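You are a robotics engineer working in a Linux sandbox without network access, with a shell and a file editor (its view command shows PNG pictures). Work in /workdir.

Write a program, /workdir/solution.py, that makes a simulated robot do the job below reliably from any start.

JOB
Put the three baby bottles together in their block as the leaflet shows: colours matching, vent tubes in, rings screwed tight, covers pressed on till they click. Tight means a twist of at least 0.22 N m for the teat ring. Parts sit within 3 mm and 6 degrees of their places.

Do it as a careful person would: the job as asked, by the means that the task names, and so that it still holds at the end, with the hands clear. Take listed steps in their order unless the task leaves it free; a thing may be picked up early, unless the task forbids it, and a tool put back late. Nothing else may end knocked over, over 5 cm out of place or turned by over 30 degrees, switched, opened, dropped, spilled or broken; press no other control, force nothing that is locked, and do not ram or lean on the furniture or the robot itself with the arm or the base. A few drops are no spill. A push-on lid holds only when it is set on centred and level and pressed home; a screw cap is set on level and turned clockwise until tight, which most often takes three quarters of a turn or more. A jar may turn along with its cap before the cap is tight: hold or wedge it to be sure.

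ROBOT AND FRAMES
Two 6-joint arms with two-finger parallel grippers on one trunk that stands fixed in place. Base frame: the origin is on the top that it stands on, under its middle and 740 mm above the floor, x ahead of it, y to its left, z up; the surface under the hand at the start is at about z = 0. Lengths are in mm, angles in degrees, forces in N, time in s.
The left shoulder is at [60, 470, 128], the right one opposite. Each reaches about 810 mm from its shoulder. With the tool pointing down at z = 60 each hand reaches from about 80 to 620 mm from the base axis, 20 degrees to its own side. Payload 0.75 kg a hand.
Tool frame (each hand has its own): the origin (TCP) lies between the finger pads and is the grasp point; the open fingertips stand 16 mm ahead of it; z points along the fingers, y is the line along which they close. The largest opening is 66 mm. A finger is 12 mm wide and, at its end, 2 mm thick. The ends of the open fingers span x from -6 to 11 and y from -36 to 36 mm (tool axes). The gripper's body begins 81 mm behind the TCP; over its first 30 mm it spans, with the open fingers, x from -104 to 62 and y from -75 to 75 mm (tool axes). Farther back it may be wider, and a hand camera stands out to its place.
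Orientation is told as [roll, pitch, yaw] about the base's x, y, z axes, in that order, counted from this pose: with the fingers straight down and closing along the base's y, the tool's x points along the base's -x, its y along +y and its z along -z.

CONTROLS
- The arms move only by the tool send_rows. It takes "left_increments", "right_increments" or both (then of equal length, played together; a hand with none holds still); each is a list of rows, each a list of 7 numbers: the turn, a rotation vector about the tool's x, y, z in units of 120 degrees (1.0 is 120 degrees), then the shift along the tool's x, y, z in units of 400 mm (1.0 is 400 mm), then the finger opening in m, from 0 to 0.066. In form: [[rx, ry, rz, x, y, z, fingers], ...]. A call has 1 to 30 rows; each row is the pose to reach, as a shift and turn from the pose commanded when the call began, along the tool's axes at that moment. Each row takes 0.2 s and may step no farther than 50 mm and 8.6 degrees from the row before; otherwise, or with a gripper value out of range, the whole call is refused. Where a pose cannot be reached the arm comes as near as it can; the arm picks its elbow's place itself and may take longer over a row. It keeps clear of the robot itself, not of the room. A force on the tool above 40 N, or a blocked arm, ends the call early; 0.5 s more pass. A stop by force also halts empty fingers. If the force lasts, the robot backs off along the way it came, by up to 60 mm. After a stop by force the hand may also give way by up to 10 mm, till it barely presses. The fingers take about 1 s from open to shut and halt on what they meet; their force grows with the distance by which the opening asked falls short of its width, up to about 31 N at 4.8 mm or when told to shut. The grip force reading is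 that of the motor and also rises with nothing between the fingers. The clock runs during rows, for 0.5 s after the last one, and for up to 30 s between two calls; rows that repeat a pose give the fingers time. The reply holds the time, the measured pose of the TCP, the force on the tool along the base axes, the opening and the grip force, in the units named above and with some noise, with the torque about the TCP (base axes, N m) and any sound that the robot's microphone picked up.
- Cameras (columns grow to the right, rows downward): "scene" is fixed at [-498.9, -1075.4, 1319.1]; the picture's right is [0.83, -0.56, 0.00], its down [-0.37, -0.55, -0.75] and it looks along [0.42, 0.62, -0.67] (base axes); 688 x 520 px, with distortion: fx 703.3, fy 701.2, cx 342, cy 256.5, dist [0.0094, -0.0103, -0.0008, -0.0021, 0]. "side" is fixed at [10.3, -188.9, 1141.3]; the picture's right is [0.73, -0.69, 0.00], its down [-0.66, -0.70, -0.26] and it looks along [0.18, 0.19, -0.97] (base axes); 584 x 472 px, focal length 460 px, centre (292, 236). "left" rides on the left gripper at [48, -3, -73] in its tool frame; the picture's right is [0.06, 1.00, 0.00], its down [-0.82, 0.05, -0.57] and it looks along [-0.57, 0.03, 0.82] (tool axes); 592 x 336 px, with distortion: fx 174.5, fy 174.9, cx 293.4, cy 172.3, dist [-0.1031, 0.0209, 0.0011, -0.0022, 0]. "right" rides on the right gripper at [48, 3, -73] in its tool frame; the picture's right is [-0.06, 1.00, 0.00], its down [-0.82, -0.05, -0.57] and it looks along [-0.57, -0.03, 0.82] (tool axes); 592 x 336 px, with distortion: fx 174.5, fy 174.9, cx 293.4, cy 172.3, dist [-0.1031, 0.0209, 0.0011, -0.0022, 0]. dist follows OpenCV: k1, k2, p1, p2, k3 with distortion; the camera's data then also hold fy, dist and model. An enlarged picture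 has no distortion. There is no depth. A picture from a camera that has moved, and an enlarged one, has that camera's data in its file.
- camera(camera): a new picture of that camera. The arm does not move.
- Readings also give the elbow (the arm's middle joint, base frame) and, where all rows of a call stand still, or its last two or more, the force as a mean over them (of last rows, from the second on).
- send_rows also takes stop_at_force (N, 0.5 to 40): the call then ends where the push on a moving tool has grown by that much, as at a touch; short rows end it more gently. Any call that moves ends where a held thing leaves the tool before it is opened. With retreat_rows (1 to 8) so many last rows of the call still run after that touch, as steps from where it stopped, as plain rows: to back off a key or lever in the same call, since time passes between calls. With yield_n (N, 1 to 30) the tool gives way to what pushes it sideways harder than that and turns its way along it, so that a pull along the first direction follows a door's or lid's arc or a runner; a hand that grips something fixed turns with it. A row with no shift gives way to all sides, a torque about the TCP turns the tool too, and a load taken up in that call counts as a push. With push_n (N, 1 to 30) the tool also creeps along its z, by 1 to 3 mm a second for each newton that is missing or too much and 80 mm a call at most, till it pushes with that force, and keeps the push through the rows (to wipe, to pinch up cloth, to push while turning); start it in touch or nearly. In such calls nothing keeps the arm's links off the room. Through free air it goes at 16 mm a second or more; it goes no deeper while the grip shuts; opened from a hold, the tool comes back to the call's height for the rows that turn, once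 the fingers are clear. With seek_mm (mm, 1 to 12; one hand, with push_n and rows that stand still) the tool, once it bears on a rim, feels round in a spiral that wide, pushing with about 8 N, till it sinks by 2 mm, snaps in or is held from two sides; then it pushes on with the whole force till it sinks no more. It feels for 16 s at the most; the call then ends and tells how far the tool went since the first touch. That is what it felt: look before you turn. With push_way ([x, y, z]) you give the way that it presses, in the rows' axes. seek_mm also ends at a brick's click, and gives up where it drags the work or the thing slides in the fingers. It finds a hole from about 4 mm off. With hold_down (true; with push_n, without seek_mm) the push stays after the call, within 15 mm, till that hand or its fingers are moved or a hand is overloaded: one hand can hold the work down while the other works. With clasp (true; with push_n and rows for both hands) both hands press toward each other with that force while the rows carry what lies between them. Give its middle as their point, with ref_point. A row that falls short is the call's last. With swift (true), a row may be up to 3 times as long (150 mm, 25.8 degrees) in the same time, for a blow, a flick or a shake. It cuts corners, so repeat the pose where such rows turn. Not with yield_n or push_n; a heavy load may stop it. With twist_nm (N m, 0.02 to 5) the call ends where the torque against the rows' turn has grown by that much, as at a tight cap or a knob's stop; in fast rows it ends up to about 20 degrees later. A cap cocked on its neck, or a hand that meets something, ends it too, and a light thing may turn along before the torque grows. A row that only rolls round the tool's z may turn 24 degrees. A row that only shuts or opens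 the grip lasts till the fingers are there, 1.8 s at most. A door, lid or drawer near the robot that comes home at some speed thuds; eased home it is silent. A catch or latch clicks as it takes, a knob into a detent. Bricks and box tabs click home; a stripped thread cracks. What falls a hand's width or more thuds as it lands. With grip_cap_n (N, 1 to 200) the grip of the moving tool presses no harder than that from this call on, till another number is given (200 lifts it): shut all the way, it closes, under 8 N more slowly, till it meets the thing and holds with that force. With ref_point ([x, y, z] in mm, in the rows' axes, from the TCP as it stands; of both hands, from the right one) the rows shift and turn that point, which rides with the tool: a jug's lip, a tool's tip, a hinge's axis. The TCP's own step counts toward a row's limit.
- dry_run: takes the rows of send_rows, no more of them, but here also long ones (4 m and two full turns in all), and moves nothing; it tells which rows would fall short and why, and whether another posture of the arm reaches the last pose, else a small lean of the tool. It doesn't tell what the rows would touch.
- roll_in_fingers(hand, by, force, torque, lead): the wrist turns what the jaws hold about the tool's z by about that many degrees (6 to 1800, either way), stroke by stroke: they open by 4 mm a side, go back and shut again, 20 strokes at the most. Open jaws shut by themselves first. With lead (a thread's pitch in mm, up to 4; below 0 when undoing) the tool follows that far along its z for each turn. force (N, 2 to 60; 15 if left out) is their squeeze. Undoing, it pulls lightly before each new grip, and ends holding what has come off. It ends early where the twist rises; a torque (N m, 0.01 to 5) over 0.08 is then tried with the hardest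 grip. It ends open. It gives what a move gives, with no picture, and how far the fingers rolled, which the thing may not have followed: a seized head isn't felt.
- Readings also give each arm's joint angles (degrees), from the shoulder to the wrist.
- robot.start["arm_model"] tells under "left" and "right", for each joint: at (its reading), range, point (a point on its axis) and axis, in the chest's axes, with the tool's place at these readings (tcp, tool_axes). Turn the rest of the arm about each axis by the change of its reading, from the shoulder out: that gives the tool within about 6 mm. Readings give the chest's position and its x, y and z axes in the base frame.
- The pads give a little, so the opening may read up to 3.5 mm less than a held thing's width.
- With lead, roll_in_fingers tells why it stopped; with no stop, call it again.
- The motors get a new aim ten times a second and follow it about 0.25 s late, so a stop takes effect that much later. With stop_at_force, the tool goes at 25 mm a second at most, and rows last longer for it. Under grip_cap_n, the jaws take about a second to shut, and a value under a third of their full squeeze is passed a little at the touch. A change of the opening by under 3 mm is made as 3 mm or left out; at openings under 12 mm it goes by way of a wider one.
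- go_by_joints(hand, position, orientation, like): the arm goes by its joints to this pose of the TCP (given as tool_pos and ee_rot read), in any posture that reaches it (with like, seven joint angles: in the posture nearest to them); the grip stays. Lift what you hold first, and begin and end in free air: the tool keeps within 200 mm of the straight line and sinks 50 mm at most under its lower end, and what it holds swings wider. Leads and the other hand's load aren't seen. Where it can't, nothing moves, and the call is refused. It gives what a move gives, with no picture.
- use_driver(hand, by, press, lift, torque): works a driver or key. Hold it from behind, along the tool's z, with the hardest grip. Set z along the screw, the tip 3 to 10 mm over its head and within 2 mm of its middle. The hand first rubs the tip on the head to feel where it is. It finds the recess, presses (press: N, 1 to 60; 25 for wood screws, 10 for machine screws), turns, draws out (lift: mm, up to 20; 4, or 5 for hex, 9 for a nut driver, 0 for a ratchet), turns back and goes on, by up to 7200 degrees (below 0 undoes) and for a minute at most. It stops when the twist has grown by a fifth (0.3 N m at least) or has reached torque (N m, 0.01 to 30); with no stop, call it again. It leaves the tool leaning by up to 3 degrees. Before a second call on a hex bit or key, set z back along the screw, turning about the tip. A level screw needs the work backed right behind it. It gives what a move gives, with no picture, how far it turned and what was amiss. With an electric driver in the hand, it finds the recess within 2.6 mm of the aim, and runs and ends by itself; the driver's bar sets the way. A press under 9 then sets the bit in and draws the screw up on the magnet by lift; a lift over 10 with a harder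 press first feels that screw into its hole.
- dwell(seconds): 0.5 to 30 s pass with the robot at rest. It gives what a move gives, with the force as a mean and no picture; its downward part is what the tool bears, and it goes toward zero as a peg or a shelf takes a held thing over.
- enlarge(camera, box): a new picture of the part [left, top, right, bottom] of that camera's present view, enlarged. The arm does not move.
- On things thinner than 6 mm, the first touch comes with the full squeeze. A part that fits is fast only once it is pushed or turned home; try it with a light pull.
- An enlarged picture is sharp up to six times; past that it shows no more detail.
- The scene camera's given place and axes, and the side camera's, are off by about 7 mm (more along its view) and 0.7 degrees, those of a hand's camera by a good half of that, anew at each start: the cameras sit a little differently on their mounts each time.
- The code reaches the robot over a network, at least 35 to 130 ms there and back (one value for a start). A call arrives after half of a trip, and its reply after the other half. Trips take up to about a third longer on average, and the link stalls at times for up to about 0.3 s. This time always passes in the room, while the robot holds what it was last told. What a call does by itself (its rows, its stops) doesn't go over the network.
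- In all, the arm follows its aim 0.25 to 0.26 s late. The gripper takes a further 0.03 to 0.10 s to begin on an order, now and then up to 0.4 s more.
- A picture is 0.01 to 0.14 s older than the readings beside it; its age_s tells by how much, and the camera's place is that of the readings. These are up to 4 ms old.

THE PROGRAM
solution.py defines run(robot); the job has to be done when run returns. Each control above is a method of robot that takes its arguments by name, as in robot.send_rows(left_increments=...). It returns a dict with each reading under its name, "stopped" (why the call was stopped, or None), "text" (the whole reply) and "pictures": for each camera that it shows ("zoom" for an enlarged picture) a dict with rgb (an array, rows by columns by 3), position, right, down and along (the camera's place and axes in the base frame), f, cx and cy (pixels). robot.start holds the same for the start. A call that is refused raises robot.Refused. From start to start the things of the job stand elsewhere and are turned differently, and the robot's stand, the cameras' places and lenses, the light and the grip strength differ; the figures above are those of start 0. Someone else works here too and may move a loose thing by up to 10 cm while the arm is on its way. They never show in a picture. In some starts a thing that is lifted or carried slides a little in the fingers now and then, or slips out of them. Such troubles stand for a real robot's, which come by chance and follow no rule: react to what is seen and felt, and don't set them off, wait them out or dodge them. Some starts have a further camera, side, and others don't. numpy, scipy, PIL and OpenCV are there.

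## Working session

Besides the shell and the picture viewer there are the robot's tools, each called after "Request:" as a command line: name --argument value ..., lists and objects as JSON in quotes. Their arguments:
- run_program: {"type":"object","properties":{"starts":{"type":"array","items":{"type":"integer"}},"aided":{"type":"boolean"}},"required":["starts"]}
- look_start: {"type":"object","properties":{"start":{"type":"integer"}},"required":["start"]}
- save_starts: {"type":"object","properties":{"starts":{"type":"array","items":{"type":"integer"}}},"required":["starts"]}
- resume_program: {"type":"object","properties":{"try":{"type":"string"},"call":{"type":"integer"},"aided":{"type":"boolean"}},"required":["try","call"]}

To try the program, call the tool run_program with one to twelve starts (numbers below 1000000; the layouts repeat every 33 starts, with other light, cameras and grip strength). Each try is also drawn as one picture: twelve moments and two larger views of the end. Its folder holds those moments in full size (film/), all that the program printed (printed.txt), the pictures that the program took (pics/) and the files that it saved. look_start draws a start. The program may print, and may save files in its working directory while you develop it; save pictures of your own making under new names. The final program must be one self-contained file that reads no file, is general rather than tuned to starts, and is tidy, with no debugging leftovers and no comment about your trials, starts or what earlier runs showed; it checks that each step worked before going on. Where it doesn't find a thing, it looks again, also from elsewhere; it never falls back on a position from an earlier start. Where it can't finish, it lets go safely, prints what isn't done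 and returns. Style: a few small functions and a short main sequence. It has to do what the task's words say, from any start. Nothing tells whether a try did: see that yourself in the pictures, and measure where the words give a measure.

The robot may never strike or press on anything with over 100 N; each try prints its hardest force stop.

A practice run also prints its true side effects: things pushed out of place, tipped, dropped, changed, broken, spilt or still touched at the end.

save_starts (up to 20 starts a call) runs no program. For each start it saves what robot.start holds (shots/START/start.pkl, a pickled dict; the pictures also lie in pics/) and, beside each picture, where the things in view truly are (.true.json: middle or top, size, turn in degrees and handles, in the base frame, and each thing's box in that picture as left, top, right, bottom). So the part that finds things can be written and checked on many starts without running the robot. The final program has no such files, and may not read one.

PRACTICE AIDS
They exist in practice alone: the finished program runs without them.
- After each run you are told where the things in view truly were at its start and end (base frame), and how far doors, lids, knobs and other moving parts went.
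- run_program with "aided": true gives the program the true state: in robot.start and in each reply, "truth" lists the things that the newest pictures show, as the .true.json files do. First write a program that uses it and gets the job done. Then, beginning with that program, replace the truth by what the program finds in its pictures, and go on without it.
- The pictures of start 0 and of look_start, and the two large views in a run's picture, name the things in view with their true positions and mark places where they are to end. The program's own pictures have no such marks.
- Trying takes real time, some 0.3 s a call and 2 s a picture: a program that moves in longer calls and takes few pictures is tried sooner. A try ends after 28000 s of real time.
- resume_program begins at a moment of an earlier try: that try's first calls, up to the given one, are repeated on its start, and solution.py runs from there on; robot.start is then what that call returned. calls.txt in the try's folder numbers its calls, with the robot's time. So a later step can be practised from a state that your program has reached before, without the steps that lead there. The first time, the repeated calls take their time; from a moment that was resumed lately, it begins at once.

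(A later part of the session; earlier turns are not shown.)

```bash
cd /workdir; cat src/30_arm.py
```

```text
# ---------------------------------------------------------------- arms

OPEN = 66
JOINT_SIGNS = dict(left=np.array([-1, 1, 1, -1, 1, -1]), right=np.ones(6))
SAG, SLACK = np.array([(0, -.9, -.65, -1.8, -1.3, 0), (0, .35, 0, 0, 0, 0)])
GIVE = np.array([1.33, .216, .23, .73, 1.54, 5.5])
QUIVER, FADE = np.array([.6, 1.8, -1.7, .6, .7, .7]), np.r_[np.linspace(1, .35, 8), 0]
WOBBLE = np.array([.5, .5, .5, .12, .12, .12])


class Trouble(Exception):
    """A step did not work."""


def euler_pose(position, angles):
    roll, pitch, yaw = angles
    return pose(position) @ spin(2, yaw) @ spin(1, pitch) @ spin(0, roll) @ DOWN


def command_for(q):
    """The command under which the soft joints come to rest at these readings."""
    return q + SAG * gravity_load(q) + SLACK


class Arm:
    """One arm: its readings, the estimate of where its tool and camera truly are, and its motions."""

    def __init__(self, robot, belief, side):
        self.robot, self.belief, self.side = robot, belief, side
        self.origin = pose(np.add(robot.start['arm_model'][side]['point'][1], robot.start['chest position']))
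        self.shoulder = Node(belief, None, self.origin, [4, 3, 3, .3, .3, 0])
        self.linkage = Linkage(belief, self.shoulder)
        self.tool = Node(belief, self.linkage, np.eye(4), WOBBLE)
        self.q = None
        mount = inv(self.take(robot.start)) @ camera_pose(robot.start['pictures'][side])
        self.camera = Node(belief, self.tool, mount, [3, 3, 4.5, .35, .35, .45])
        self.fingers = Thing(belief, 'fingers', None, self.tool, [.15, .15, .15, .05, .05, .05])
        self.gains = white_balance(robot.start['pictures'][side]['rgb'])
        self.opening, self.held, self.parked, self.heard, self.barred = OPEN, None, False, '', []
        self.aim = command_for(self.q)

    def take(self, reply):
        """Takes in the readings of a reply, and returns the tool pose that it tells."""
        side = self.side
        self.gap, self.force = reply[side + '_finger_gap'], norm(np.array(reply[side + '_wrist_force']))
        q = np.delete(reply[side + '_joint angles'], 2) * JOINT_SIGNS[side]
        if self.q is not None:
            keep = np.exp(-norm(q - self.q) / 40)
            self.belief.forget(self.tool.slot, WOBBLE, keep)
            self.tool.local = nudged(np.eye(4), keep * step_between(np.eye(4), self.tool.local))
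        read = euler_pose(reply[side + '_tool_pos'], reply[side + '_ee_rot'])
        finer = joints_for(inv(self.origin) @ read)
        self.q = finer if np.abs(finer - q).max() < .5 else q
        self.linkage.read(self.q, inv(self.origin) @ read)
        return read

    def joints(self, T):
        """The joint readings at which the tool truly has these poses."""
        q = joints_for(inv(self.shoulder.local) @ T @ inv(self.tool.local))
        return q - self.linkage.error(self.linkage.load)

    def send(self, aims, **options):
        """Runs through these commanded joint angles, one row each. Tells why the arm stopped early, if it did."""
        for first in range(0, len(aims), 30):
            part = np.array(aims[first:first + 30])
            steps = inv(frames(self.aim)[6]) @ frames(part)[6]
            rows = np.array([[*rotvec(T) / 120, *T[:3, 3] / 400, self.opening / 1000] for T in steps])
            try:
                reply = self.robot.send_rows(**{self.side + '_increments': rows.tolist()}, **options)
            except self.robot.Refused as refusal:
                raise Trouble('a move was refused: %s' % refusal)
            self.aim = part[-1]
            self.take(reply)
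            self.heard += ' '.join(line for line in reply['text'].split('\n') if line.startswith('heard'))
            if 'out of reach' in reply['text'] and norm(step_between(frames(self.aim)[6], frames(self.q)[6])[:3]) > 12:
                self.barred.append(self.aim)
                reply['stopped'] = 'the pose is out of reach'
            if reply['stopped']:
                self.aim = command_for(self.q)
                return reply['stopped']

    def follow(self, path, quivering=False):
        """Moves through these joint readings. A quiver that fades at the end keeps the joints from sticking."""
        if not np.isfinite(path).all():
            raise Trouble('a pose is out of reach')
        aims = [self.aim]
        for q in path:
            goal = command_for(q)
            tools = frames(np.linspace(aims[-1], goal, 9))[6]
            pace = max(norm(step_between(a, b).reshape(2, 3) / [[36], [6.5]]).max() for a, b in zip(tools, tools[1:]))
            aims += list(np.linspace(aims[-1], goal, int(8 * pace) + 2)[1:])
        quiver = np.r_[np.full(len(aims) - 1, quivering), FADE] * np.clip(gravity_load(path[-1])[1] / 1.45, 1, 1.3)
        quiver[-2::-2] *= -1
        stopped = self.send(aims[1:] + aims[-1:] * len(FADE) + np.outer(quiver, QUIVER))
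        if stopped:
            raise Trouble('the %s arm stopped: %s' % (self.side, stopped))

    def fly(self, path):
        """Follows a path that ends in free air, where the arm shows what its commands truly come to."""
        self.follow(path)
        if self.force > 26:
            raise Trouble('the %s arm has met something' % self.side)
        self.aim = self.aim + .3 * (command_for(self.q) - self.aim)

    def line(self, T, stride=22):
        """The joint readings along a straight line to this true pose of the tool."""
        now = self.tool.pose()
        step = step_between(now, T)
        count = int(max(norm(step[:3]) / stride, norm(step[3:]) / 5)) + 1
        return self.joints(np.array([nudged(now, step * (i + 1) / count) for i in range(count)]))

    def miss(self, T, point=(0, 0, 0)):
        """How far a point of the tool frame is from where this pose would have it."""
        return carry(self.tool.pose(), point) - carry(T, point)

    def glide(self, T):
        self.fly(self.line(T))

    def home_in(self, T, point, within):
        """Glides toward a pose till a point of the tool is this near to its place."""
        for _ in range(2):
            if norm(self.miss(T, point) * (1, 1, .4)) > within:
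                self.glide(T)

    def press(self, force, path=None, aside=0, **options):
        """Presses down, and aside along the jaws, where the arm stands or all along a path of joint angles."""
        def aim(q):
            (points, axes), tool = joint_axes(q), frames(q)[6]
            torques = (np.cross(tool[:3, 3] - points, aside * tool[:3, 1] - force * UP) * axes).sum(1)
            return command_for(q) + GIVE * torques / 1000

        aims = [aim(q) for q in ([self.q] if path is None else path)]
        return self.send([*np.linspace(self.aim, aims[0], 4)[1:], *aims[1:]], **options)

    def open_to(self, opening):
        self.opening = opening
        for _ in range(4):
            self.send([self.aim])
            if abs(self.gap - opening) < 3:
                break

    def shut(self, squeeze):
        self.opening = 0
        self.send([self.aim], grip_cap_n=squeeze)
```

```bash
cd /workdir; cat src/70_main.py src/50_scene.py
```

```text
# ---------------------------------------------------------------- the job

HOLDERS = dict(bottle='block', tube='bottle', ring='bottle', cover='ring')
FASTENINGS = dict(ring=screw, cover=click_on)


def choose(scene, kind):
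    """The part of this kind to do next, and its holder: the one that has been begun, or else the easiest."""
    parts = [part for part in scene.parts(kind) if not part.fitted]
    for part in parts:
        if part.handled:
            return part, part.holder
    taken = [part.holder for part in scene.parts(kind) if part.fitted]
    holders = [scene.block] * 3 if kind == 'bottle' else [h for h in scene.parts(HOLDERS[kind]) if h not in taken]
    errands = [Errand(scene, part, holder) for part, holder in zip(parts, holders)]
    costs = np.array([[min((a.first + b.last).min(), 30) for b in errands] for a in errands])
    each = range(len(parts))
    orders = [each] if kind in ('bottle', 'ring') else itertools.permutations(each)
    order = min(orders, key=lambda order: costs[each, order].sum())
    first = np.argmin(costs[each, order])
    return parts[first], holders[order[first]]


def fit_next(scene, kind):
    locate(scene)
    part, holder = choose(scene, kind)
    install(scene, part, holder)
    if kind in FASTENINGS:
        FASTENINGS[kind](scene, part)
    part.fitted = True
    for arm in scene.arms:
        arm.heard = ''


def recover(scene):
    """Gets the hands clear after a step has failed, and notes what has slipped out of them."""
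    for arm in scene.arms:
        if arm.held and arm.gap < 3:
            scene.lose(arm.held)
            arm.held = None
        if not arm.parked:
            with contextlib.suppress(Trouble):
                arm.press(0)
                if arm.held:
                    arm.glide(shifted(arm.tool.pose(), 30 * UP))
                else:
                    let_go(scene, arm)


def withdraw(scene):
    """Sets down what a hand still holds, and takes both hands out of the way."""
    for arm in scene.arms:
        with contextlib.suppress(Trouble):
            if arm.held:
                Errand(scene, arm.held, arm.held.holder).deliver(arm, aside=True)
        with contextlib.suppress(Trouble):
            if not arm.parked:
                scene.park(arm)


def insist(scene, kind):
    """Fits one more part of a kind, in several tries if need be, and now and then with a fresh grasp."""
    for tries_left in range(11, -1, -1):
        try:
            return fit_next(scene, kind)
        except Trouble as trouble:
            recover(scene)
            if isinstance(trouble, Missing) or not tries_left:
                raise
            if tries_left % 4 == 0:
                withdraw(scene)


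def run(robot):
    scene = Scene(robot)
    try:
        for kind in ('bottle', 'tube', 'ring', 'cover'):
            for _ in COLOURS:
                insist(scene, kind)
    except Trouble as trouble:
        print('Stopped, because %s.' % trouble)
        print('Not fitted:', ', '.join(part.colour + ' ' + part.kind for part in scene.things[3:] if not part.fitted))
    withdraw(scene)


# ---------------------------------------------------------------- the scene

# The spread of a thing that has just been found, and the play of a thing, by how it rests.
FLAT, ANYHOW, ALOFT = [40, 40, .3, .1, .1, 20], [40, 40, 5, 5, 5, 20], [40, 40, 15, 10, 10, 20]
SLIDING, TUMBLING, SEATED = np.array([(2, 2, 0, 0, 0, 1), (2, 2, 1.5, 1.5, 1.5, 1), (.5, .5, 0, 0, 0, 0)])
GRIPPED = np.array([1.5, .5, 1.5, 1, 2.5, 1])
SURE = 2


class Scene:
    """The arms, and all that is known about the things on the table."""

    def __init__(self, robot):
        self.robot, self.belief = robot, Belief()
        self.arms = [Arm(robot, self.belief, side) for side in ('left', 'right')]
        kinds = ([('block', 'wood'), ('stand', 'white'), ('leaflet', 'white')]
                 + [(kind, colour) for kind in ('bottle', 'ring') for colour in COLOURS]
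                 + [('tube', 'blue'), ('cover', 'white')] * 3)
        self.things = [Thing(self.belief, kind, colour) for kind, colour in kinds]
        self.block, self.leaflet = self.things[0], self.things[2]
        self.sought, self.marks = list(self.things), np.zeros((len(POCKETS), len(COLOURS)))

    def parts(self, kind):
        return [thing for thing in self.things if thing.kind == kind]

    def lose(self, thing):
        thing.attach(None, thing.pose(), ANYHOW)
        thing.credit = 0

    def doubt(self, thing):
        """Marks a thing to be looked at again."""
        thing.credit = min(thing.credit, 1)

    def shake(self, thing, amount):
        self.belief.loosen(thing.slot, amount * thing.play)

    def grasp(self, arm, thing):
        """Notes that the fingers have shut on a part, which centres it between them."""
        local = inv(arm.tool.pose()) @ thing.pose()
        local = aligned(local, unit(local[:3, 2] * (1, 0, 1)))
        local[1, 3] = 0
        thing.attach(arm.tool, local, [1, .3, 1, .5, 1.5, .5])
        arm.held, thing.play, thing.credit = thing, GRIPPED, SURE + 1

    def expect(self, thing, parent, local, sigma):
        thing.attach(parent, local, sigma)
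        thing.play = TUMBLING

    def release(self, arm, holder):
        thing, arm.held = arm.held, None
        local = inv(holder.pose()) @ thing.pose() if holder else thing.pose()
        self.expect(thing, holder, local, [1.5, 1.5, 2, 2, 2, 2])

    def settle(self, thing, seat, slack):
        """Notes that a part rests level on its seat, about this near to its middle."""
        self.belief.observe(thing, thing.parent, like(thing.local, seat), np.diag([1 / slack] * 2 + [5, 8, 8, 0]))
        thing.play = SEATED

    def others(self, *left_out):
        return [(thing.kind, thing.pose()) for thing in self.things if thing.known() and thing not in left_out]

    def obstacles(self, *left_out):
        fixed = [('mast', pose((-10, 0, 0)))] + [('shoulder', arm.origin) for arm in self.arms]
        return fixed + self.others(*left_out, *[arm.held for arm in self.arms])

    def look(self, arm, box=None, wanted=()):
        """Takes a picture, follows the known things in it and searches it for the wanted ones."""
        reply = self.robot.enlarge(camera=arm.side, box=box) if box else self.robot.camera(camera=arm.side)
        view = View(reply['pictures']['zoom' if box else arm.side], arm.camera, arm.gains)
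        if not arm.held and not box:
            arm.fingers.gap = arm.gap
            fit = Fit(view, arm.fingers, arm.fingers.pose(), self.belief.spread(arm.fingers, arm.camera), [])
            if fit.share > .5:
                self.accept(view, arm.fingers, fit)
        view.cover_fingers(arm.tool.pose(), arm.gap)
        for thing in self.things:
            thing.shown, thing.seen = 0, False
        near = [thing for thing in self.things if thing.known() and norm(thing.place() - view.eye) < 650]
        if np.trace(self.belief.spread(arm.camera)[3:, 3:]) > 1.5:
            near.sort(key=lambda thing: -self.fit(view, thing).worth(thing))
        for thing in filter(Thing.known, near):
            self.follow(view, thing)
        self.discover(view, [thing for thing in wanted if not thing.credit])
        if self.block.seen and not any(bottle.handled for bottle in self.parts('bottle')):
            self.read_marks(view)
        return view

    def accept(self, view, thing, fit):
        self.belief.observe(thing, view.camera, fit.seen, fit.root)
        view.update()
        thing.seen = True

    def fit(self, view, thing, plays=1):
        spread = self.belief.spread(thing, view.camera) + np.diag((plays * thing.play + [.7, .7, .7, .3, .3, .3]) ** 2)
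        return Fit(view, thing, thing.pose(), spread, self.others(thing))

    def follow(self, view, thing):
        """Fits a thing near where it is believed to be, or else a little farther off, and keeps count of its credit."""
        self.shake(thing, .05)
        fit, convincing = self.fit(view, thing), thing.convincing
        away, overhead = norm(view.eye - thing.place()), unit(view.eye - thing.place())[2] > .6
        if fit.share < convincing + .1 * thing.perched() and fit.shown > .4 and away < 280:
            wide = max([self.fit(view, thing, 4)] + self.tipped(view, thing), key=lambda other: other.share)
            if wide.share > max(.92 * convincing, fit.share + .12):
                if tilt(inv(wide.guess) @ fit.guess) > 5:
                    thing.attach(thing.parent, inv(thing.outer()) @ wide.guess, 3 * GRIPPED)
                fit = wide
        thing.shown = fit.shown
        enough = convincing * (.7 if thing.parent else .75 if thing.credit >= SURE else .92)
        if fit.share > enough and fit.met > 12 and fit.stretch < 5:
            surprise = self.belief.surprise(thing, view.camera, fit.seen, fit.root)
            if surprise > 4 and (overhead or thing.credit < SURE):
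                self.shake(thing, 2)
                surprise = self.belief.surprise(thing, view.camera, fit.seen, fit.root)
            fit.root /= max(surprise / 3.5, 1) ** 2
            self.accept(view, thing, fit)
            if norm(view.eye - thing.seen_from) > 60 and fit.shown > .45:
                thing.credit, thing.seen_from = min(thing.credit + 1, SURE + 1), view.eye
        elif fit.shown > .55 and overhead and (view.resolves(thing.place()) or fit.share < .68 * convincing):
            if not thing.parent or thing.credit < SURE:
                thing.credit -= 1
                if not thing.credit:
                    self.lose(thing)

    def tipped(self, view, thing):
        """Fits of a part at the angles by which it may have tipped on its seat or turned between the pads."""
        guesses = thing.pose() @ TURNS[::6] @ spin(1, 17) if thing.perched() else []
        if any(arm.held is thing and arm.camera is view.camera for arm in self.arms):
            guesses = thing.outer() @ pose(PINCH) @ spin(1, [-48, -32, -16, 16, 32, 48]) @ pose(-PINCH) @ thing.local
        fits = [Fit(view, thing, guess, np.diag([4, 4, 4, 5, 5, 5]) ** 2, self.others(thing)) for guess in guesses]
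        return [fit for fit in fits if fit.shown > .4 and fit.met]

    def discover(self, view, wanted):
        """Searches a picture for things whose places are unknown."""
        hopeless = set()
        for thing in wanted:
            if thing.handled and self.find_on_seat(view, thing) or (thing.kind, thing.colour) in hopeless:
                continue
            if not self.find_loose(view, thing):
                hopeless.add((thing.kind, thing.colour))

    def find_loose(self, view, thing):
        """Whether a thing shows on the table or, if it is elusive, on or against something else."""
        fallen = thing.handled or thing.elusive or thing.kind == 'tube'
        ways = [([(lean, 0) for lean in RESTS[thing.kind]], ANYHOW) if fallen else ([(0, 0)], FLAT)]
        riders = [(part.kind, inv(thing.pose()) @ part.pose()) for part in self.things if part.rides_on(thing)]
        for rests, sigma in ways + [(PROPPED, ALOFT)] * thing.elusive:
            fit = search(view, thing, self.others(), rests, riders)
            if fit:
                thing.attach(None, fit.guess, sigma)
                thing.credit, thing.seen_from, thing.play = 1, view.eye, TUMBLING if fallen else SLIDING
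                self.accept(view, thing, fit)
                break
        return thing.seen

    def free_seats(self, thing):
        """The empty seats of the sort that this part belongs on, each with its holder."""
        taken = [other.place() for other in self.parts(thing.kind) if other.known()]
        for holder in filter(Thing.known, self.parts(thing.holder.kind)):
            for x in POCKETS if holder is self.block else [0]:
                seat = pose((x, 0, thing.seat[2, 3]))
                if all(norm(place - carry(holder.pose(), seat[:3, 3])) > 30 for place in taken):
                    yield holder, seat

    def find_on_seat(self, view, thing):
        """Whether a part that has slipped shows on its own seat or on another, if only askew."""
        for holder, seat in self.free_seats(thing):
            guess = holder.pose() @ seat @ pose(4 * UP)
            fit = Fit(view, thing, guess, np.diag([5, 5, 6, 8, 8, 1]) ** 2, self.others())
            if fit.share > .9 * thing.convincing and fit.shown > .5 and fit.stretch < 4 and view.resolves(guess[:3, 3]):
                self.expect(thing, holder, inv(holder.pose()) @ guess, ANYHOW)
                thing.credit, thing.seen_from = 1, view.eye
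                self.accept(view, thing, fit)
                break
        return thing.seen

    def read_marks(self, view):
        """Adds up which colours show on the block's top beside each pocket."""
        for votes, x in zip(self.marks, POCKETS):
            points = carry(self.block.pose(), [(x + dx, y, 30) for dx in range(-20, 21, 5) for y in (-37, 37)])
            for kind, T in self.others(self.block):
                points = points[~blocks_view(kind, T, points, view.eye)]
            pixels = view.project(points)
            votes += [sample(view.share(colour) * view.open, pixels).sum() for colour in COLOURS]

    def pocket(self, colour):
        """Where the pocket that is marked with this colour lies along the block."""
        order = max(itertools.permutations(range(3)), key=lambda order: self.marks[order, range(3)].sum())
        return POCKETS[order[COLOURS.index(colour)]]

    def go(self, arm, T):
        """Takes a hand to a pose by a free way, with the other arm parked."""
        for other in self.arms:
            if other is not arm and not other.parked:
                self.park(other)
        self.travel(arm, T)

    def travel(self, arm, T):
        arm.parked = False
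        ceiling = 135 if self.leaflet.credit else 280
        for _ in range(2):
            arm.fly(route(arm, T, self.obstacles(), ceiling))
            if norm(arm.miss(T)) < 14:
                return
        raise Trouble('the %s arm did not get there' % arm.side)

    def park(self, arm):
        self.travel(arm, pose(arm.origin[:3, 3] + (210, 0, 190)) @ DOWN)
        arm.parked = True


# ---------------------------------------------------------------- looking round

ZOOMS = ([40, 0, 336, 168], [256, 0, 552, 168])
SPOTS = ((230, 60), (380, 260), (470, 480), (250, 520), (130, 290))


class Missing(Trouble):
    """Something is nowhere to be found."""


def inspect(scene, spot, turn=0, height=310, arms=None):
    """Looks at a spot from above, with the arm that does so most easily, and searches for what is missing."""
    def stance(arm):
        x, y = spot[:2] - arm.origin[:2, 3]
        return (*vantage(arm, spot, np.arctan2(y, x) / DEG + turn, height, scene.obstacles()), arm)

    cost, T, arm = min(map(stance, arms or scene.arms), key=lambda option: option[0] + option[2].parked)
    if np.isfinite(cost):
        scene.go(arm, T)
        for box in (None, *ZOOMS):
            scene.look(arm, box, scene.sought)


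def survey(scene, turn):
    """Looks all over the table, for as long as something is missing."""
    for arm, side in zip(scene.arms, (1, -1)):
        for x, y in SPOTS:
            if not all(thing.credit for thing in scene.sought):
                inspect(scene, np.array([x, side * y, 0.]), turn * side, arms=[arm])


def confirm(scene, turn):
    """Looks at the last known place of each thing that is in doubt."""
    for thing in scene.sought:
        if thing.credit < SURE and thing.seen_from.any():
            inspect(scene, carry(thing.pose(), MIDDLE[thing.kind] * UP) * LEVEL, turn, 310 if thing.parent else 270)


def locate(scene):
    """Makes sure of the place of every thing, by looking from more and more sides."""
    for turn in (0, 70, -70, 140, -140):
        confirm(scene, turn + 45)
        confirm(scene, turn - 45)
        survey(scene, turn)
        if all(thing.credit >= SURE for thing in scene.sought):
            return
        for thing in scene.sought:
            if thing.credit < SURE:
                thing.convincing = max(.94 * thing.convincing, .8 * CONVINCING[thing.kind])
                thing.elusive = thing.kind in RESTS and bool(thing.seen_from.any())
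        if turn:
            scene.sought = [thing for thing in scene.sought if thing.credit or thing.kind not in ('stand', 'leaflet')]
    missing = {thing.kind for thing in scene.sought if not thing.credit}
    if missing:
        raise Missing('a %s is nowhere to be seen' % ' and a '.join(missing))
    for thing in scene.sought:
        thing.credit = max(thing.credit, SURE)
```

```bash
cd /workdir; cat src/40_plan.py src/45_search.py; cat mk.sh; cat dev/dbg.py
```

```text
# ---------------------------------------------------------------- keeping clear

# Round bodies, as cylinders: radius, bottom, top.
BODIES = dict(bottle=[(27, 0, 95), (19, 95, 112)], tube=[(4, 0, 70), (18, 70.5, 73), (7, 73, 85)],
              ring=[(25, 0, 12), (22, 12, 18), (15, 18, 33), (6, 33, 50)], cover=[(25, 0, 49)],
              mast=[(48, 0, 45), (34, 45, 800)], shoulder=[(100, -128, -119), (60, -119, 40)])
# Balls that fill the hand: x, y, z in the tool frame and the radius. A finger's y counts from its pad.
FINGER_BALLS = np.array([(.5, 1.5, 13, 3), (6, 1.5, 13, 3), (-1.5, 3.5, 3, 5), (6.5, 3.5, 3, 5), (-4, 6, -10, 8),
                         (6, 6, -10, 8), (-10, 11, -30, 14), (9, 11, -30, 14), (-14, 8, -58, 18), (9, 8, -58, 18)])
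HAND_BALLS = np.array([(0, 0, -190, 42), (0, 0, -140, 40), (0, 0, -96, 32), (-50, 0, -105, 24), (50, 0, -82, 18),
                       (0, 52, -96, 28), (0, -52, -96, 28), (-92, 0, -110, 35)])
# Balls in the tool frame, mirrored in y, out of which the controller keeps the middle of the arm's foot.
KEEP_OUT, FOOT = np.array([(8, 33, 7, 126), (0, 35, -78, 166), (-140, 14, -120, 120)]), (0, 0, -96)
LOWEST, HIGHEST = np.array([(-150, -95, 18, -125, 14, -170), (150, 67, 160, 125, 121, 170)])
CLUTTER_X, CLUTTER_Z = 635, 165


def distance(kind, T, points):
    """How far these points lie outside a thing of this kind at this pose."""
    local = lambda frame: frame[:3, :3].T @ (points - frame[:3, 3]).T
    beyond = [np.abs(local(T @ box @ pose(z / 2 * UP))) - [[x], [y], [z / 2]] for box, x, y, z in BOXES.get(kind, [])]
    if kind in BODIES:
        x, y, z = local(T)
        off_axis = np.sqrt(x * x + y * y)
        beyond = [np.array([off_axis - radius, np.maximum(low - z, z - top)]) for radius, low, top in BODIES[kind]]
    return np.min([norm(np.maximum(d, 0).T) + np.minimum(d.max(0), 0) for d in beyond], 0)


@functools.cache
def extent(kind):
    """The corners of boxes that enclose a thing."""
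    boxes = BOXES.get(kind) or [(pose(low * UP), radius, radius, top - low) for radius, low, top in BODIES[kind]]
    return np.vstack([carry(box, corners(*size)) for box, *size in boxes])


def surface(kind):
    """Points spread over a round part."""
    return np.vstack([circle(radius, z, 8 if radius > 10 else 2) for radius, low, top in BODIES[kind]
                      for z in np.linspace(low, top, int(top - low) // 24 + 2)])


def room_for(points, obstacles, horizon=70):
    """How far each point is from the nearest obstacle. What may stand at the far edge only counts a little."""
    flat = points.reshape(-1, 3)
    x, y, z = flat.T.copy()
    far = np.maximum(CLUTTER_X - x, z - CLUTTER_Z)
    room = np.maximum(far, 6 + far / 25)
    for kind, T in obstacles:
        box = carry(T, extent(kind))
        low, high = box.min(0) - horizon, box.max(0) + horizon
        near = np.flatnonzero((x > low[0]) & (x < high[0]) & (y > low[1]) & (y < high[1]) & (z < high[2]))
        if len(near):
            room[near] = np.minimum(room[near], distance(kind, T, flat[near]))
    return room.reshape(points.shape[:-1])


def clearance(arm, q, obstacles, opening, load=None):
    """For an array of joint angles: the arm's least distance to anything, and its least height."""
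    chain = [arm.shoulder.local @ T for T in frames(q + arm.linkage.error(arm.linkage.load))]
    finger = FINGER_BALLS + (0, opening / 2, 0, 0)
    balls = np.vstack([HAND_BALLS, finger, finger * (1, -1, 1, 1)])
    if load:
        balls = np.vstack([balls, np.pad(carry(load.local, surface(load.kind)), ((0, 0), (0, 1)))])
    hand = carry(chain[6], balls[:, :3])
    links = np.concatenate([carry(chain[1], [(0, 0, z) for z in (120, 180, 240, 300)]),
                            carry(chain[2], [(x, 0, 0) for x in (0, 50, 100, 150, 200)])], -2)
    points, radii = np.concatenate([hand, links], -2), np.r_[balls[:, 3], np.full(9, 36)]
    own = norm(hand[..., 4:8, None, :] - links[..., None, :, :]) - balls[4:8, 3:] - 20
    kept = [norm(carry(frames(q)[6], KEEP_OUT[:, :3] * (1, y, 1)) - FOOT) - KEEP_OUT[:, 3] + 5 for y in (1, -1)]
    room = [(room_for(points, obstacles) - radii).min(-1), own.min((-1, -2)), np.min(kept, (0, -1))]
    return np.min(room, 0), (points[..., 2] - radii).min(-1)


def strain(q):
    """How awkward these joint angles are; infinite beyond the joints' ranges."""
    cost = ((q[..., 3] / 70) ** 2 + (q[..., 5] / 200) ** 2 + (np.maximum(42 - q[..., 2], 0) / 14) ** 2
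            + (np.maximum(40 - q[..., 4], 0) / 16) ** 2)
    return np.where(((q > LOWEST) & (q < HIGHEST)).all(-1), cost, np.inf)


def crowding(room, wanted=14):
    """What it costs to have only this much room; infinite at a touch."""
    return np.where(room > 1, 8 * (np.maximum(wanted - room, 0) / wanted) ** 2, np.inf)


def sweep_cost(arm, tools, obstacles, opening):
    """The cost of each sequence (first axis) of tool poses."""
    q = arm.joints(tools)
    cost = strain(q).max(0) + np.where(np.abs(np.diff(q, axis=0)).sum(0).max(-1) < 90, 0, np.inf)
    for barred in arm.barred:
        cost[(np.abs(q - barred).max(-1) < 12).any(0)] = np.inf
    fine = np.isfinite(cost)
    if fine.any():
        room, height = clearance(arm, q[:, fine], obstacles, opening)
        cost[fine] += crowding(room.min(0)) + crowding(height.min(0) + .5, 3)
    return cost


def route(arm, goal, obstacles, ceiling):
    """Joint angles on the way to a tool pose: up, across above the ceiling, and down."""
    def stops(T):
        inward = unit((arm.origin - T)[:3, 3] * LEVEL)
        moves = [dz * UP + dr * inward for dz in (0, 45, 90, 140, 200, 270) for dr in (0, 50, 130, -60) if dz or not dr]
        q = arm.joints(shifted(T, moves))
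        return q[np.isfinite(strain(q))]

    def leg(start, end, over):
        q = np.linspace(*np.broadcast_arrays(start, end), 14 if over else 7)
        room, height = clearance(arm, q, obstacles, arm.gap, arm.held)
        travel = np.diff(frames(q)[6][..., :3, 3], axis=0)
        low = np.maximum(ceiling - height, 0).mean(0) * np.maximum(norm(travel[..., :2]).sum(0) - 25, 0)
        tight = (np.maximum(25 - room, 0) ** 2).mean(0) + 300 * np.maximum(2 - room, 0).max(0)
        return norm(travel).sum(0) + 3 * tight + low / 4 + 300 * np.maximum(-height, 0).max(0), room.min(0)

    end = arm.joints(goal)
    if not np.isfinite(end).all():
        raise Trouble('a pose is out of reach')
    ups, downs = np.vstack([arm.q, stops(arm.tool.pose())]), np.vstack([end, stops(goal)])
    costs = leg(arm.q, ups, False)[0][:, None] + leg(downs, end, False)[0]
    across, room = leg(ups[:, None], downs, True)
    i, j = np.unravel_index(np.argmin(costs + across), costs.shape)
    if room[i, j] < min(0, leg(arm.q, arm.q, False)[1] - 2):
        arm.barred.append(end)
        raise Trouble('there is no free way')
    return [ups[i], downs[j], end]


# ---------------------------------------------------------------- choosing grasps and vantage points

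TURNS = spin(2, np.arange(0, 360, 10))
PINCH, FINGERTIP, HOVER = np.array([2.5, 0, 10]), 15.9, 60


def vantage(arm, point, heading, height, obstacles):
    """The cost and pose of a tool that points at a spot from this height, best from near this heading."""
    lean = np.array([0, 12, 24, 36, 48])
    back = shifted(np.eye(4), -np.outer(height / np.cos(lean * DEG), UP))
    tools = pose(point) @ spin(2, heading) @ TURNS @ (spin(1, -lean) @ DOWN @ back)[:, None]
    off = np.abs((np.arange(0, 360, 10) + 180) % 360 - 180)
    cost = sweep_cost(arm, np.array([tools, shifted(tools, -15 * UP)]), obstacles, OPEN)
    cost += (off / 25) ** 2 + ((lean[:, None] - 18) / 18) ** 2
    best = np.unravel_index(np.argmin(cost), cost.shape)
    return cost[best], tools[best]


def grip(tips, lean, pinch=PINCH):
    """The tool's pose in a part's frame, leaning by this much, with its fingertips at this height of the part."""
    height = tips + (FINGERTIP - pinch[2]) * np.cos(lean * DEG) + 5 * abs(np.sin(lean * DEG)) * (abs(lean) < 70)
    return pose(height * UP) @ spin(1, lean) @ DOWN @ pose(np.negative(pinch))


def visits(arm, T, grips, lift, opening, obstacles):
    """Costs and tool poses for every grip and every turn about a part at T.

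    The empty hand comes and goes along its fingers, the full hand by the shift `lift`.
    """
    upward = T[2, :2]
    tools = T @ spin(2, np.arctan2(upward[1], upward[0]) / DEG) @ TURNS @ grips[:, None]
    sweep = [shifted(tools, -back * tools[..., :3, 2]) for back in (HOVER, HOVER / 2, 12)]
    sweep += [shifted(tools, part * lift) for part in (0, .5, 1)]
    askew = 12 * tools[..., 2, 1] ** 2 + (np.arccos(np.clip(-tools[..., 2, 2], -1, 1)) / DEG / 35) ** 2
    blind = (np.maximum(grips[:, 2:3, 0] - .34, 0) / .33) ** 2
    return sweep_cost(arm, np.array(sweep), obstacles, opening) + askew + blind, tools


def way_out(kind, T, obstacles):
    """A short and steep shift that takes a loose part, top first, to where it can be raised freely."""
    ways = unit(np.vstack([UP, circle(1, 1, 24), circle(1, .5, 24), circle(1, .2, 24)]))
    ways = ways[ways[:, :2] @ T[:2, 2] > -.1]
    shifts, parts = np.vstack([length * ways for length in (55, 85, 115)]), np.linspace(.12, 1, 16)[:, None, None]
    swept = carry(T, surface(kind)) + np.vstack([parts * shifts, shifts + 80 * parts * UP])[:, :, None]
    room = room_for(swept, obstacles)
    room = np.minimum(room[:16].min((0, 2)), 4) + np.minimum(room[16:].min((0, 2)), 10)
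    return shifts[np.argmax(room + 2 * unit(shifts)[:, 2] - norm(shifts) / 40)]


def free_spots(obstacles, count):
    """Roomy places on the table before the robot, well apart."""
    spots = np.mgrid[110:460:20, -360:361:20, 25:26].reshape(3, -1).T.astype(float)
    room = np.minimum(room_for(spots, obstacles, 90), 90)
    merit = np.where(room > 50, room - np.abs(spots[:, 1]) / 6, -np.inf)
    for _ in range(count):
        if np.isfinite(merit.max()):
            spot = spots[np.argmax(merit)]
            merit[norm(spots - spot) < 70] = -np.inf
            yield spot * LEVEL


# ---------------------------------------------------------------- finding things in a picture

# For each kind: the height of its middle, the tilts at which it can rest, the least share of its edges to be met.
MIDDLE = dict(block=30, stand=84, leaflet=0, bottle=54, tube=72, ring=9, cover=25)
RESTS = dict(bottle=(0, 90), tube=(0, 78.5), ring=(0, 117), cover=(0, 90, 180))
# The tilts, and the heights of table, block and stand, at which a fallen part may lie on or against something.
PROPPED = list(itertools.product(np.linspace(0, 180, 8), (0, 30, 84)))
CONVINCING = dict(block=.7, stand=.82, leaflet=.85, bottle=.58, tube=.63, ring=.61, cover=.72)


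def resting(kind, lean):
    """The pose of a thing that rests on the table at this tilt, with its middle over the origin."""
    T = spin(1, lean) @ pose(-MIDDLE[kind] * UP)
    return shifted(T, -UP * carry(T, surface(kind) if lean else [(0, 0, 0)])[:, 2].min())


def unexplained(view, points, others):
    """Those of these points that lie neither in a known thing nor in line with one."""
    for kind, T in others:
        behind = points + (0 if kind in BOXES else 80) * unit(points - view.eye)
        points = points[~blocks_view(kind, T, behind, view.eye) & (distance(kind, T, points) > 4)]
    return points


def stands_apart(view, thing, T, others, propped):
    """Whether a thing at this pose is neither inside a known thing nor just a picture of one, nor hangs in the air."""
    reach = 15 if propped else np.inf
    if thing.kind in BODIES and not -9 < room_for(carry(T, surface(thing.kind)), others).min() < reach:
        return False
    return len(unexplained(view, carry(T, [MIDDLE[thing.kind] * UP]), others)) > 0


def spots_for(view, thing, height, step):
    """The points at this height where the picture shows the thing's colour."""
    bounds = np.s_[300:640:step, -400:400:step] if thing.kind == 'leaflet' else np.s_[-90:660:step, -740:720:step]
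    spots = np.mgrid[bounds].reshape(2, -1).T
    spots = np.c_[spots, np.full(len(spots), height)]
    if thing.kind == 'leaflet':
        return spots
    shows = view.share(thing.colour) * view.open * (view.pale() if thing.colour == 'white' else 1)
    shows = cv2.dilate(shows, np.ones((int(view.focal[0] * dict(bottle=.17, ring=.08).get(thing.kind, .012)),) * 2))
    return spots[(sample(shows, view.project(spots)) > .5) & (unit(view.eye - spots)[:, 2] > .6)]


def contrast(view, thing, poses, width):
    """For each pose, how far the thing's colour lies inside its outline and not outside."""
    pieces = outline(thing, np.array([0, -50, 2000.] if thing.kind in BOXES else [250., 0, 350]))
    points, out = (np.vstack([p[i] for p in pieces if p[0] == thing.colour]) for i in (1, 2))
    points, out = (a[::len(a) // 30 + 1] for a in (points, out))
    inner, outer = (view.project(carry(poses, points + side * out)) for side in (-min(width, 3), width))
    share = view.share(thing.colour)
    if thing.colour == 'white':
        brighter = (sample(view.hsv[2], inner) + 1) / (sample(view.hsv[2], outer) + 1)
        score = sample(share, inner) * ramp(brighter, 1.03, 1.2)
    else:
        score = np.maximum(sample(share, inner) - sample(share, outer), 0)
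    return (score * sample(view.open, outer)).mean(1)


def likely_poses(view, thing, lean, floor, others):
    """A few rough poses at which the picture may show the thing, resting at this tilt and height."""
    rest, step = shifted(resting(thing.kind, lean), floor * UP), 8 if thing.kind in BOXES else 4
    spots = unexplained(view, spots_for(view, thing, carry(rest, MIDDLE[thing.kind] * UP)[2], step), others)
    yaws = (np.arange(-115, -64, 3) if thing.kind == 'leaflet' else np.arange(0, 180, 5) if thing.kind in BOXES
            else np.arange(0, 360, 10) if lean % 180 else np.zeros(1))
    poses = shifted(spin(2, yaws) @ rest, spots[:, None] * LEVEL).reshape(-1, 4, 4)
    if not len(poses):
        return
    if thing.kind in BODIES:
        eye = np.einsum('ni,nij->nj', view.eye - poses[:, :3, 3], poses[:, :3, :3])
        poses = poses @ spin(2, np.arctan2(eye[:, 1], eye[:, 0]) / DEG)
    scores = np.concatenate([contrast(view, thing, poses[i:i + 4000], step) for i in range(0, len(poses), 4000)])
    middles = carry(poses, [MIDDLE[thing.kind] * UP])[:, 0]
    for _ in range(7):
        best = np.argmax(scores)
        if scores[best] < .2:
            return
        yield poses[best]
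        scores[norm(middles - middles[best]) < 4 * step] = 0


def search(view, thing, others, rests, riders):
    """The best convincing fit of the thing in one of these rests, with what rides on it, if the picture has one."""
    askew, propped = 5 if len(rests) > 1 else 2.5, rests is PROPPED
    spread, best, most = np.diag([6, 6, 6, askew, askew, 4]) ** 2, None, 0
    least = 1.1 * CONVINCING[thing.kind] if propped else thing.convincing * (.85 if riders else 1)
    in_sight = .4 if riders else .52 if thing.kind in ('leaflet', 'tube') else .68
    for lean, floor in rests:
        for T in likely_poses(view, thing, lean, floor, others):
            if thing.kind == 'block' and T[:3, 0] @ thing.pose()[:3, 0] < 0:
                T = T @ spin(2, 180)
            fit = Fit(view, thing, T, spread, others + [(kind, T @ local) for kind, local in riders])
            clear = fit.shown > in_sight and (not propped or fit.met > 25 and view.resolves(T[:3, 3]))
            if clear and fit.share > least and fit.stretch < 4.5 and stands_apart(view, thing, fit.T, others, propped):
                merit = fit.share * (2 + fit.shown) - fit.stretch / 20
                best, most = (fit, merit) if merit > most else (best, most)
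    return best
#!/bin/bash
# mk.sh [python settings]  -> development solution.py
cd /workdir; ./build.sh; cat dev/core.py dev/dbg.py > dev/live.py; echo "$1" >> dev/live.py; python3 -m py_compile dev/live.py
printf "import sys\nsys.path.insert(0, '/workdir/dev')\nfrom live import run  # $(md5sum < dev/live.py | cut -c1-8)\n" > solution.py


# ================================================================ development harness
import time, traceback, pickle, os, sys
np.set_printoptions(precision=1, suppress=True, linewidth=220)
NAMES={'tube stand':'stand','bottle leaflet':'leaflet','bottle block':'block','vented bottle':'bottle','teat ring':'ring','teat cover':'cover','vent tube':'tube'}
MID=dict(stand=42,leaflet=0,block=15,bottle=56,ring=26.5,cover=24.5,tube=42.5)
class D: depth=0; n=0; clock=0; truth=[]; fits=[]; scene=None; log=None; step=0; rec=[]; quiet=False; t0=time.time(); troubles=[]; events=[]; inside=0
def log(*a): print('#%d %.0fs'%(D.n,D.clock)+'  '*D.depth,*a,file=D.log,flush=True)
def name(x):
    if isinstance(x,Thing): return '%s%s'%(x.kind,x.colour[0].upper() if x.kind in('bottle','ring') else D.scene.parts(x.kind).index(x) if x.kind in('tube','cover') else '')
    if isinstance(x,Arm): return x.side
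    if isinstance(x,np.ndarray): return str(x[:3,3])+'t%.0f'%tilt(x@DOWN if x[2,2]<0 else x) if x.shape==(4,4) else str(x) if x.size<7 else ''
    if isinstance(x,(int,float,str)): return str(x)
    if callable(x): return x.__name__
    return ''
class Wrap:
    def __init__(s,robot): s.robot=robot; s.start=robot.start; s.Refused=robot.Refused; D.truth=robot.start.get('truth',[])
    def __getstate__(s): return {}
    def __getattr__(s,nm):
        if nm.startswith('__') or nm=='robot': raise AttributeError
        def f(**k):
            if D.n>=CAP: raise SystemError('call cap')
            r=getattr(s.robot,nm)(**k); D.n+=1; D.clock=r.get('clock',D.clock); D.last=r
            D.rec.append((nm,k,{a:(b if a!='pictures' else {c:{e:g for e,g in d.items() if e!='rgb'} for c,d in b.items()}) for a,b in r.items()}))
            if r.get('truth'): D.truth=r['truth']
            if nm=='send_rows':
                side='left' if 'left_increments' in k else 'right'
                extra=[l for l in r['text'].split('\n') if (not l.startswith(('clock','left','right','chest')) or 'out of reach' in l) and l.strip()]
                log('. %s%d p%s F%s Tz%.2f gap%.1f'%(side[0],len(k[side+'_increments']),np.array(r[side+'_tool_pos']),np.round(r[side+'_wrist_force']).astype(int),r[side+'_torque'][2],r[side+'_finger_gap']),{a:b for a,b in k.items() if 'incr' not in a} or '',' | '.join(extra)[:200])
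            return r
        return f
def truth_list(truth):
    out=[]
    for t in truth:
        if t['name'] not in NAMES: continue
        k=NAMES[t['name']]; c=np.array(t['centre'],float)
        if k=='leaflet': c=carry(pose(c*[1,1,0],(0,0,t['yaw'])),(0,-96.5,0))
        out.append((k,c,t))
    return out
def err(t):
    c=carry(t.pose(),(0,0,MID[t.kind])); L=[u for u in truth_list(D.truth) if u[0]==t.kind]
    if not L: return ''
    u=min(L,key=lambda u:norm(u[1]-c)); return ' e%s t%.0f/%d'%(np.round(c-u[1]).astype(int),tilt(t.pose()),u[2]['tilt'])
def overlay(view,fits,k=1.5):
    im=np.clip(view.image[:,:,::-1],0,255)*(.6+.4*view.open[:,:,None]); im=cv2.resize(im.astype(np.uint8),None,fx=k,fy=k,interpolation=cv2.INTER_CUBIC)
    for th,f in fits:
        if hasattr(f.edges,'weight'):
            for u,w in zip(f.edges.pixels,f.edges.weight): cv2.circle(im,tuple(np.int32(((u+.5)*k-.5)*16)),13,((0,255,255) if th.seen else (255,128,0)) if w>.4 else (0,0,255),-1,cv2.LINE_AA,4)
            if th.kind!='fingers': cv2.putText(im,'%s %.2f'%(name(th),f.share),tuple(np.int32(f.edges.pixels.max(0)*k)),0,.38,(255,255,0),1)
    cv2.putText(im,'#%d'%D.n,(4,16),0,.55,(255,255,255),2)
    return im
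def traced(fn):
    @functools.wraps(fn)
    def g(*a,**k):
        log('>',fn.__name__,' '.join(filter(None,map(name,a)))); D.depth+=1
        try: r=fn(*a,**k)
        except Trouble as e:
            if not hasattr(e,'told'): e.told=True; log('!! TROUBLE',e); D.troubles.append('#%d %s'%(D.n,e))
            raise
        finally: D.depth-=1
        if isinstance(r,(bool,np.bool_)): log('<',r)
        return r
    return g
def patch():
    G=globals()
    for nm in TRACE:
        if '.' in nm: c,m=nm.split('.'); hasattr(G[c],m) and setattr(G[c],m,traced(getattr(G[c],m)))
        elif nm in G: G[nm]=traced(G[nm])
    fit0,accept0,look0,trim0,insist0,init0=Scene.fit,Scene.accept,Scene.look,Arm.home_in,insist,Scene.__init__
    def init(s,*a): D.scene=s; init0(s,*a)
    def fit(s,view,thing,*a,**k): f=fit0(s,view,thing,*a,**k); D.fits[thing]=f; return f
    def accept(s,view,thing,f): D.fits[thing]=f; accept0(s,view,thing,f)
    def look(s,arm,*a,**k):
        D.fits={}; before={t:t.credit for t in s.things}; v=look0(s,arm,*a,**k); cv2.imwrite('o%04d.jpg'%D.n,overlay(v,D.fits.items()),[1,88]); out=[]
        for t,f in D.fits.items():
            if t.kind=='fingers': continue
            near=norm((t.place()-carry(arm.tool.pose(),(0,0,20)))[:2])<75 or t is arm.held; changed=bool(before[t])!=bool(t.credit) or t.credit<before[t]
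            if near or changed:
                L=inv(arm.tool.pose())@t.pose() if t is arm.held else t.local if t.parent else t.pose()
                out.append('%s%s%s %.2f v%.1f s%.1f %s%s%s'%('' if t.seen else '-',name(t),'(c%d>%d)'%(before[t],t.credit) if changed else '',f.share,f.shown,getattr(f,'stretch',0),L[:3,3],' ax%s'%(L[:2,2]/DEG) if t.parent else '',err(t)))
        log('look',arm.side[0],'; '.join(out)); return v
    def trim(s,T,point,*a):
        m0=s.miss(T,point); trim0(s,T,point,*a); log('home',m0,'->',s.miss(T,point))
    feel0,let0=feel_down,let_go
    def low(scene,arm,T,point,*a):
        f0=arm.follow
        m=__import__('re').search(r'start(\d+)',os.getcwd()); fails=FAILS.get(int(m[1]) if m else -1,{})
        if fails.get(arm.held.kind,0)>0 and arm.held.holder and norm(carry(T,point)-arm.held.holder.pose()[:3,:3]@arm.held.seat[:3,3]-arm.held.holder.place())<90: fails[arm.held.kind]-=1; raise Trouble('forced failure')
        def f(*b): f0(*b); log('   at',arm.miss(T,point),'lead',a[1][:2])
        arm.follow=f
        try: return feel0(scene,arm,T,point,*a)
        finally: del arm.follow
    def let(scene,arm,holder=None):
        if arm.held: log('LOWER',name(arm.held),'[]',True)
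        return let0(scene,arm,holder)
    G['feel_down'],G['let_go']=low,let
    travel0=Scene.travel; m=__import__('re').search(r'start(\d+)',os.getcwd()); drops=dict(DROPS.get(int(m[1]) if m else -1,{})); log('cwd',os.getcwd(),drops)
    spills=list(SPILLS.get(int(m[1]) if m else -1,[]))
    def travel(s,arm,T):
        if arm.held and arm.held.kind in drops:
            part=drops.pop(arm.held.kind); log('FORCED DROP',name(arm.held),part)
            if part: q=route(arm,T,s.obstacles(),135); arm.follow([q[0],q[0]+part*(q[1]-q[0])])
            arm.open_to(66); arm.opening=0; arm.send([arm.aim]*8); raise Trouble('the arm stopped: forced drop')
        r=travel0(s,arm,T)
        if arm.held and spills and spills[0][0]==arm.held.kind and norm(((T-s.block.pose())[:2,3]))<140:
            off=s.block.pose()[:3,:3]@np.array(spills.pop(0)[1],float); log('FORCED SPILL',name(arm.held),off)
            arm.glide(shifted(T,off)); arm.open_to(66); arm.opening=0; arm.send([arm.aim]*8); raise Trouble('the arm stopped: forced drop')
        return r
    Scene.travel=travel
    def ins(scene,step,*a):
        if D.step<SKIP: D.step+=1; return
        pickle.dump(scene,open('ck%d.pkl'%D.step,'wb')); log('=== step',D.step,step,'real %.0f'%(time.time()-D.t0)); D.step+=1
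        if D.step>STOP: raise Trouble('stop')
        return insist0(scene,step,*a)
    def flags():
        S=D.scene; return [(t.handled,S.things.index(t.holder) if t.holder else None,t.seat,t.play,t.fitted,t in S.sought) for t in S.things]
    def event(cls,m):
        f0=getattr(cls,m)
        def f(s,*a):
            code=lambda x:('T',D.scene.things.index(x)) if isinstance(x,Thing) else ('A',D.scene.arms.index(x)) if isinstance(x,Arm) else ('L',len(x)) if m=='look' and isinstance(x,list) and isinstance(x[0],Thing) else ('V',x)
            top=not D.inside; D.inside+=1
            if top and hasattr(D.scene,'things'): D.events.append((D.n,m,[('A',D.scene.arms.index(s))] if cls is Arm else [code(x) for x in a],flags() if m=='look' else None))
            try: return f0(s,*a)
            finally: D.inside-=1
        setattr(cls,m,f)
    Scene.fit,Scene.accept,Scene.look,Arm.home_in,G['insist'],Scene.__init__=fit,accept,look,trim,ins,init
    event(Arm,'take')
    for m in 'look lose doubt expect shake grasp release settle'.split(): event(Scene,m)
TRACE='peek sight check_load reach_for pick put let_go install stroke screw click_on recover inspect Scene.park Scene.travel Scene.lose fit_next withdraw'.split()
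real_run=run; SKIP=0; STOP=99; CAP=1000; DROPS={}; FAILS={}; SPILLS={}; RESUME=None
def run(robot):
    D.log=open('log.txt','w'); patch(); w=Wrap(robot)
    if RESUME:
        class U(pickle.Unpickler):
            def find_class(s,m,n): return globals()[n] if n in globals() and not m.startswith('numpy') else super().find_class(m,n)
        S=D.scene=U(open(RESUME,'rb')).load(); S.robot=w
        for a in S.arms: a.robot=w
        Scene.__new__=lambda c,*a:S; Scene.__init__=lambda *a:None
    try: real_run(w)
    except Exception: log(traceback.format_exc()); print(traceback.format_exc()[-500:])
    finally:
        pickle.dump((robot.start,D.rec,D.events),open('rec.pkl','wb'))
        print('calls %d clock %.0f real %.0f steps %d troubles %d'%(D.n,D.clock,time.time()-D.t0,D.step,len(D.troubles)),'; '.join(D.troubles)[:300])
```

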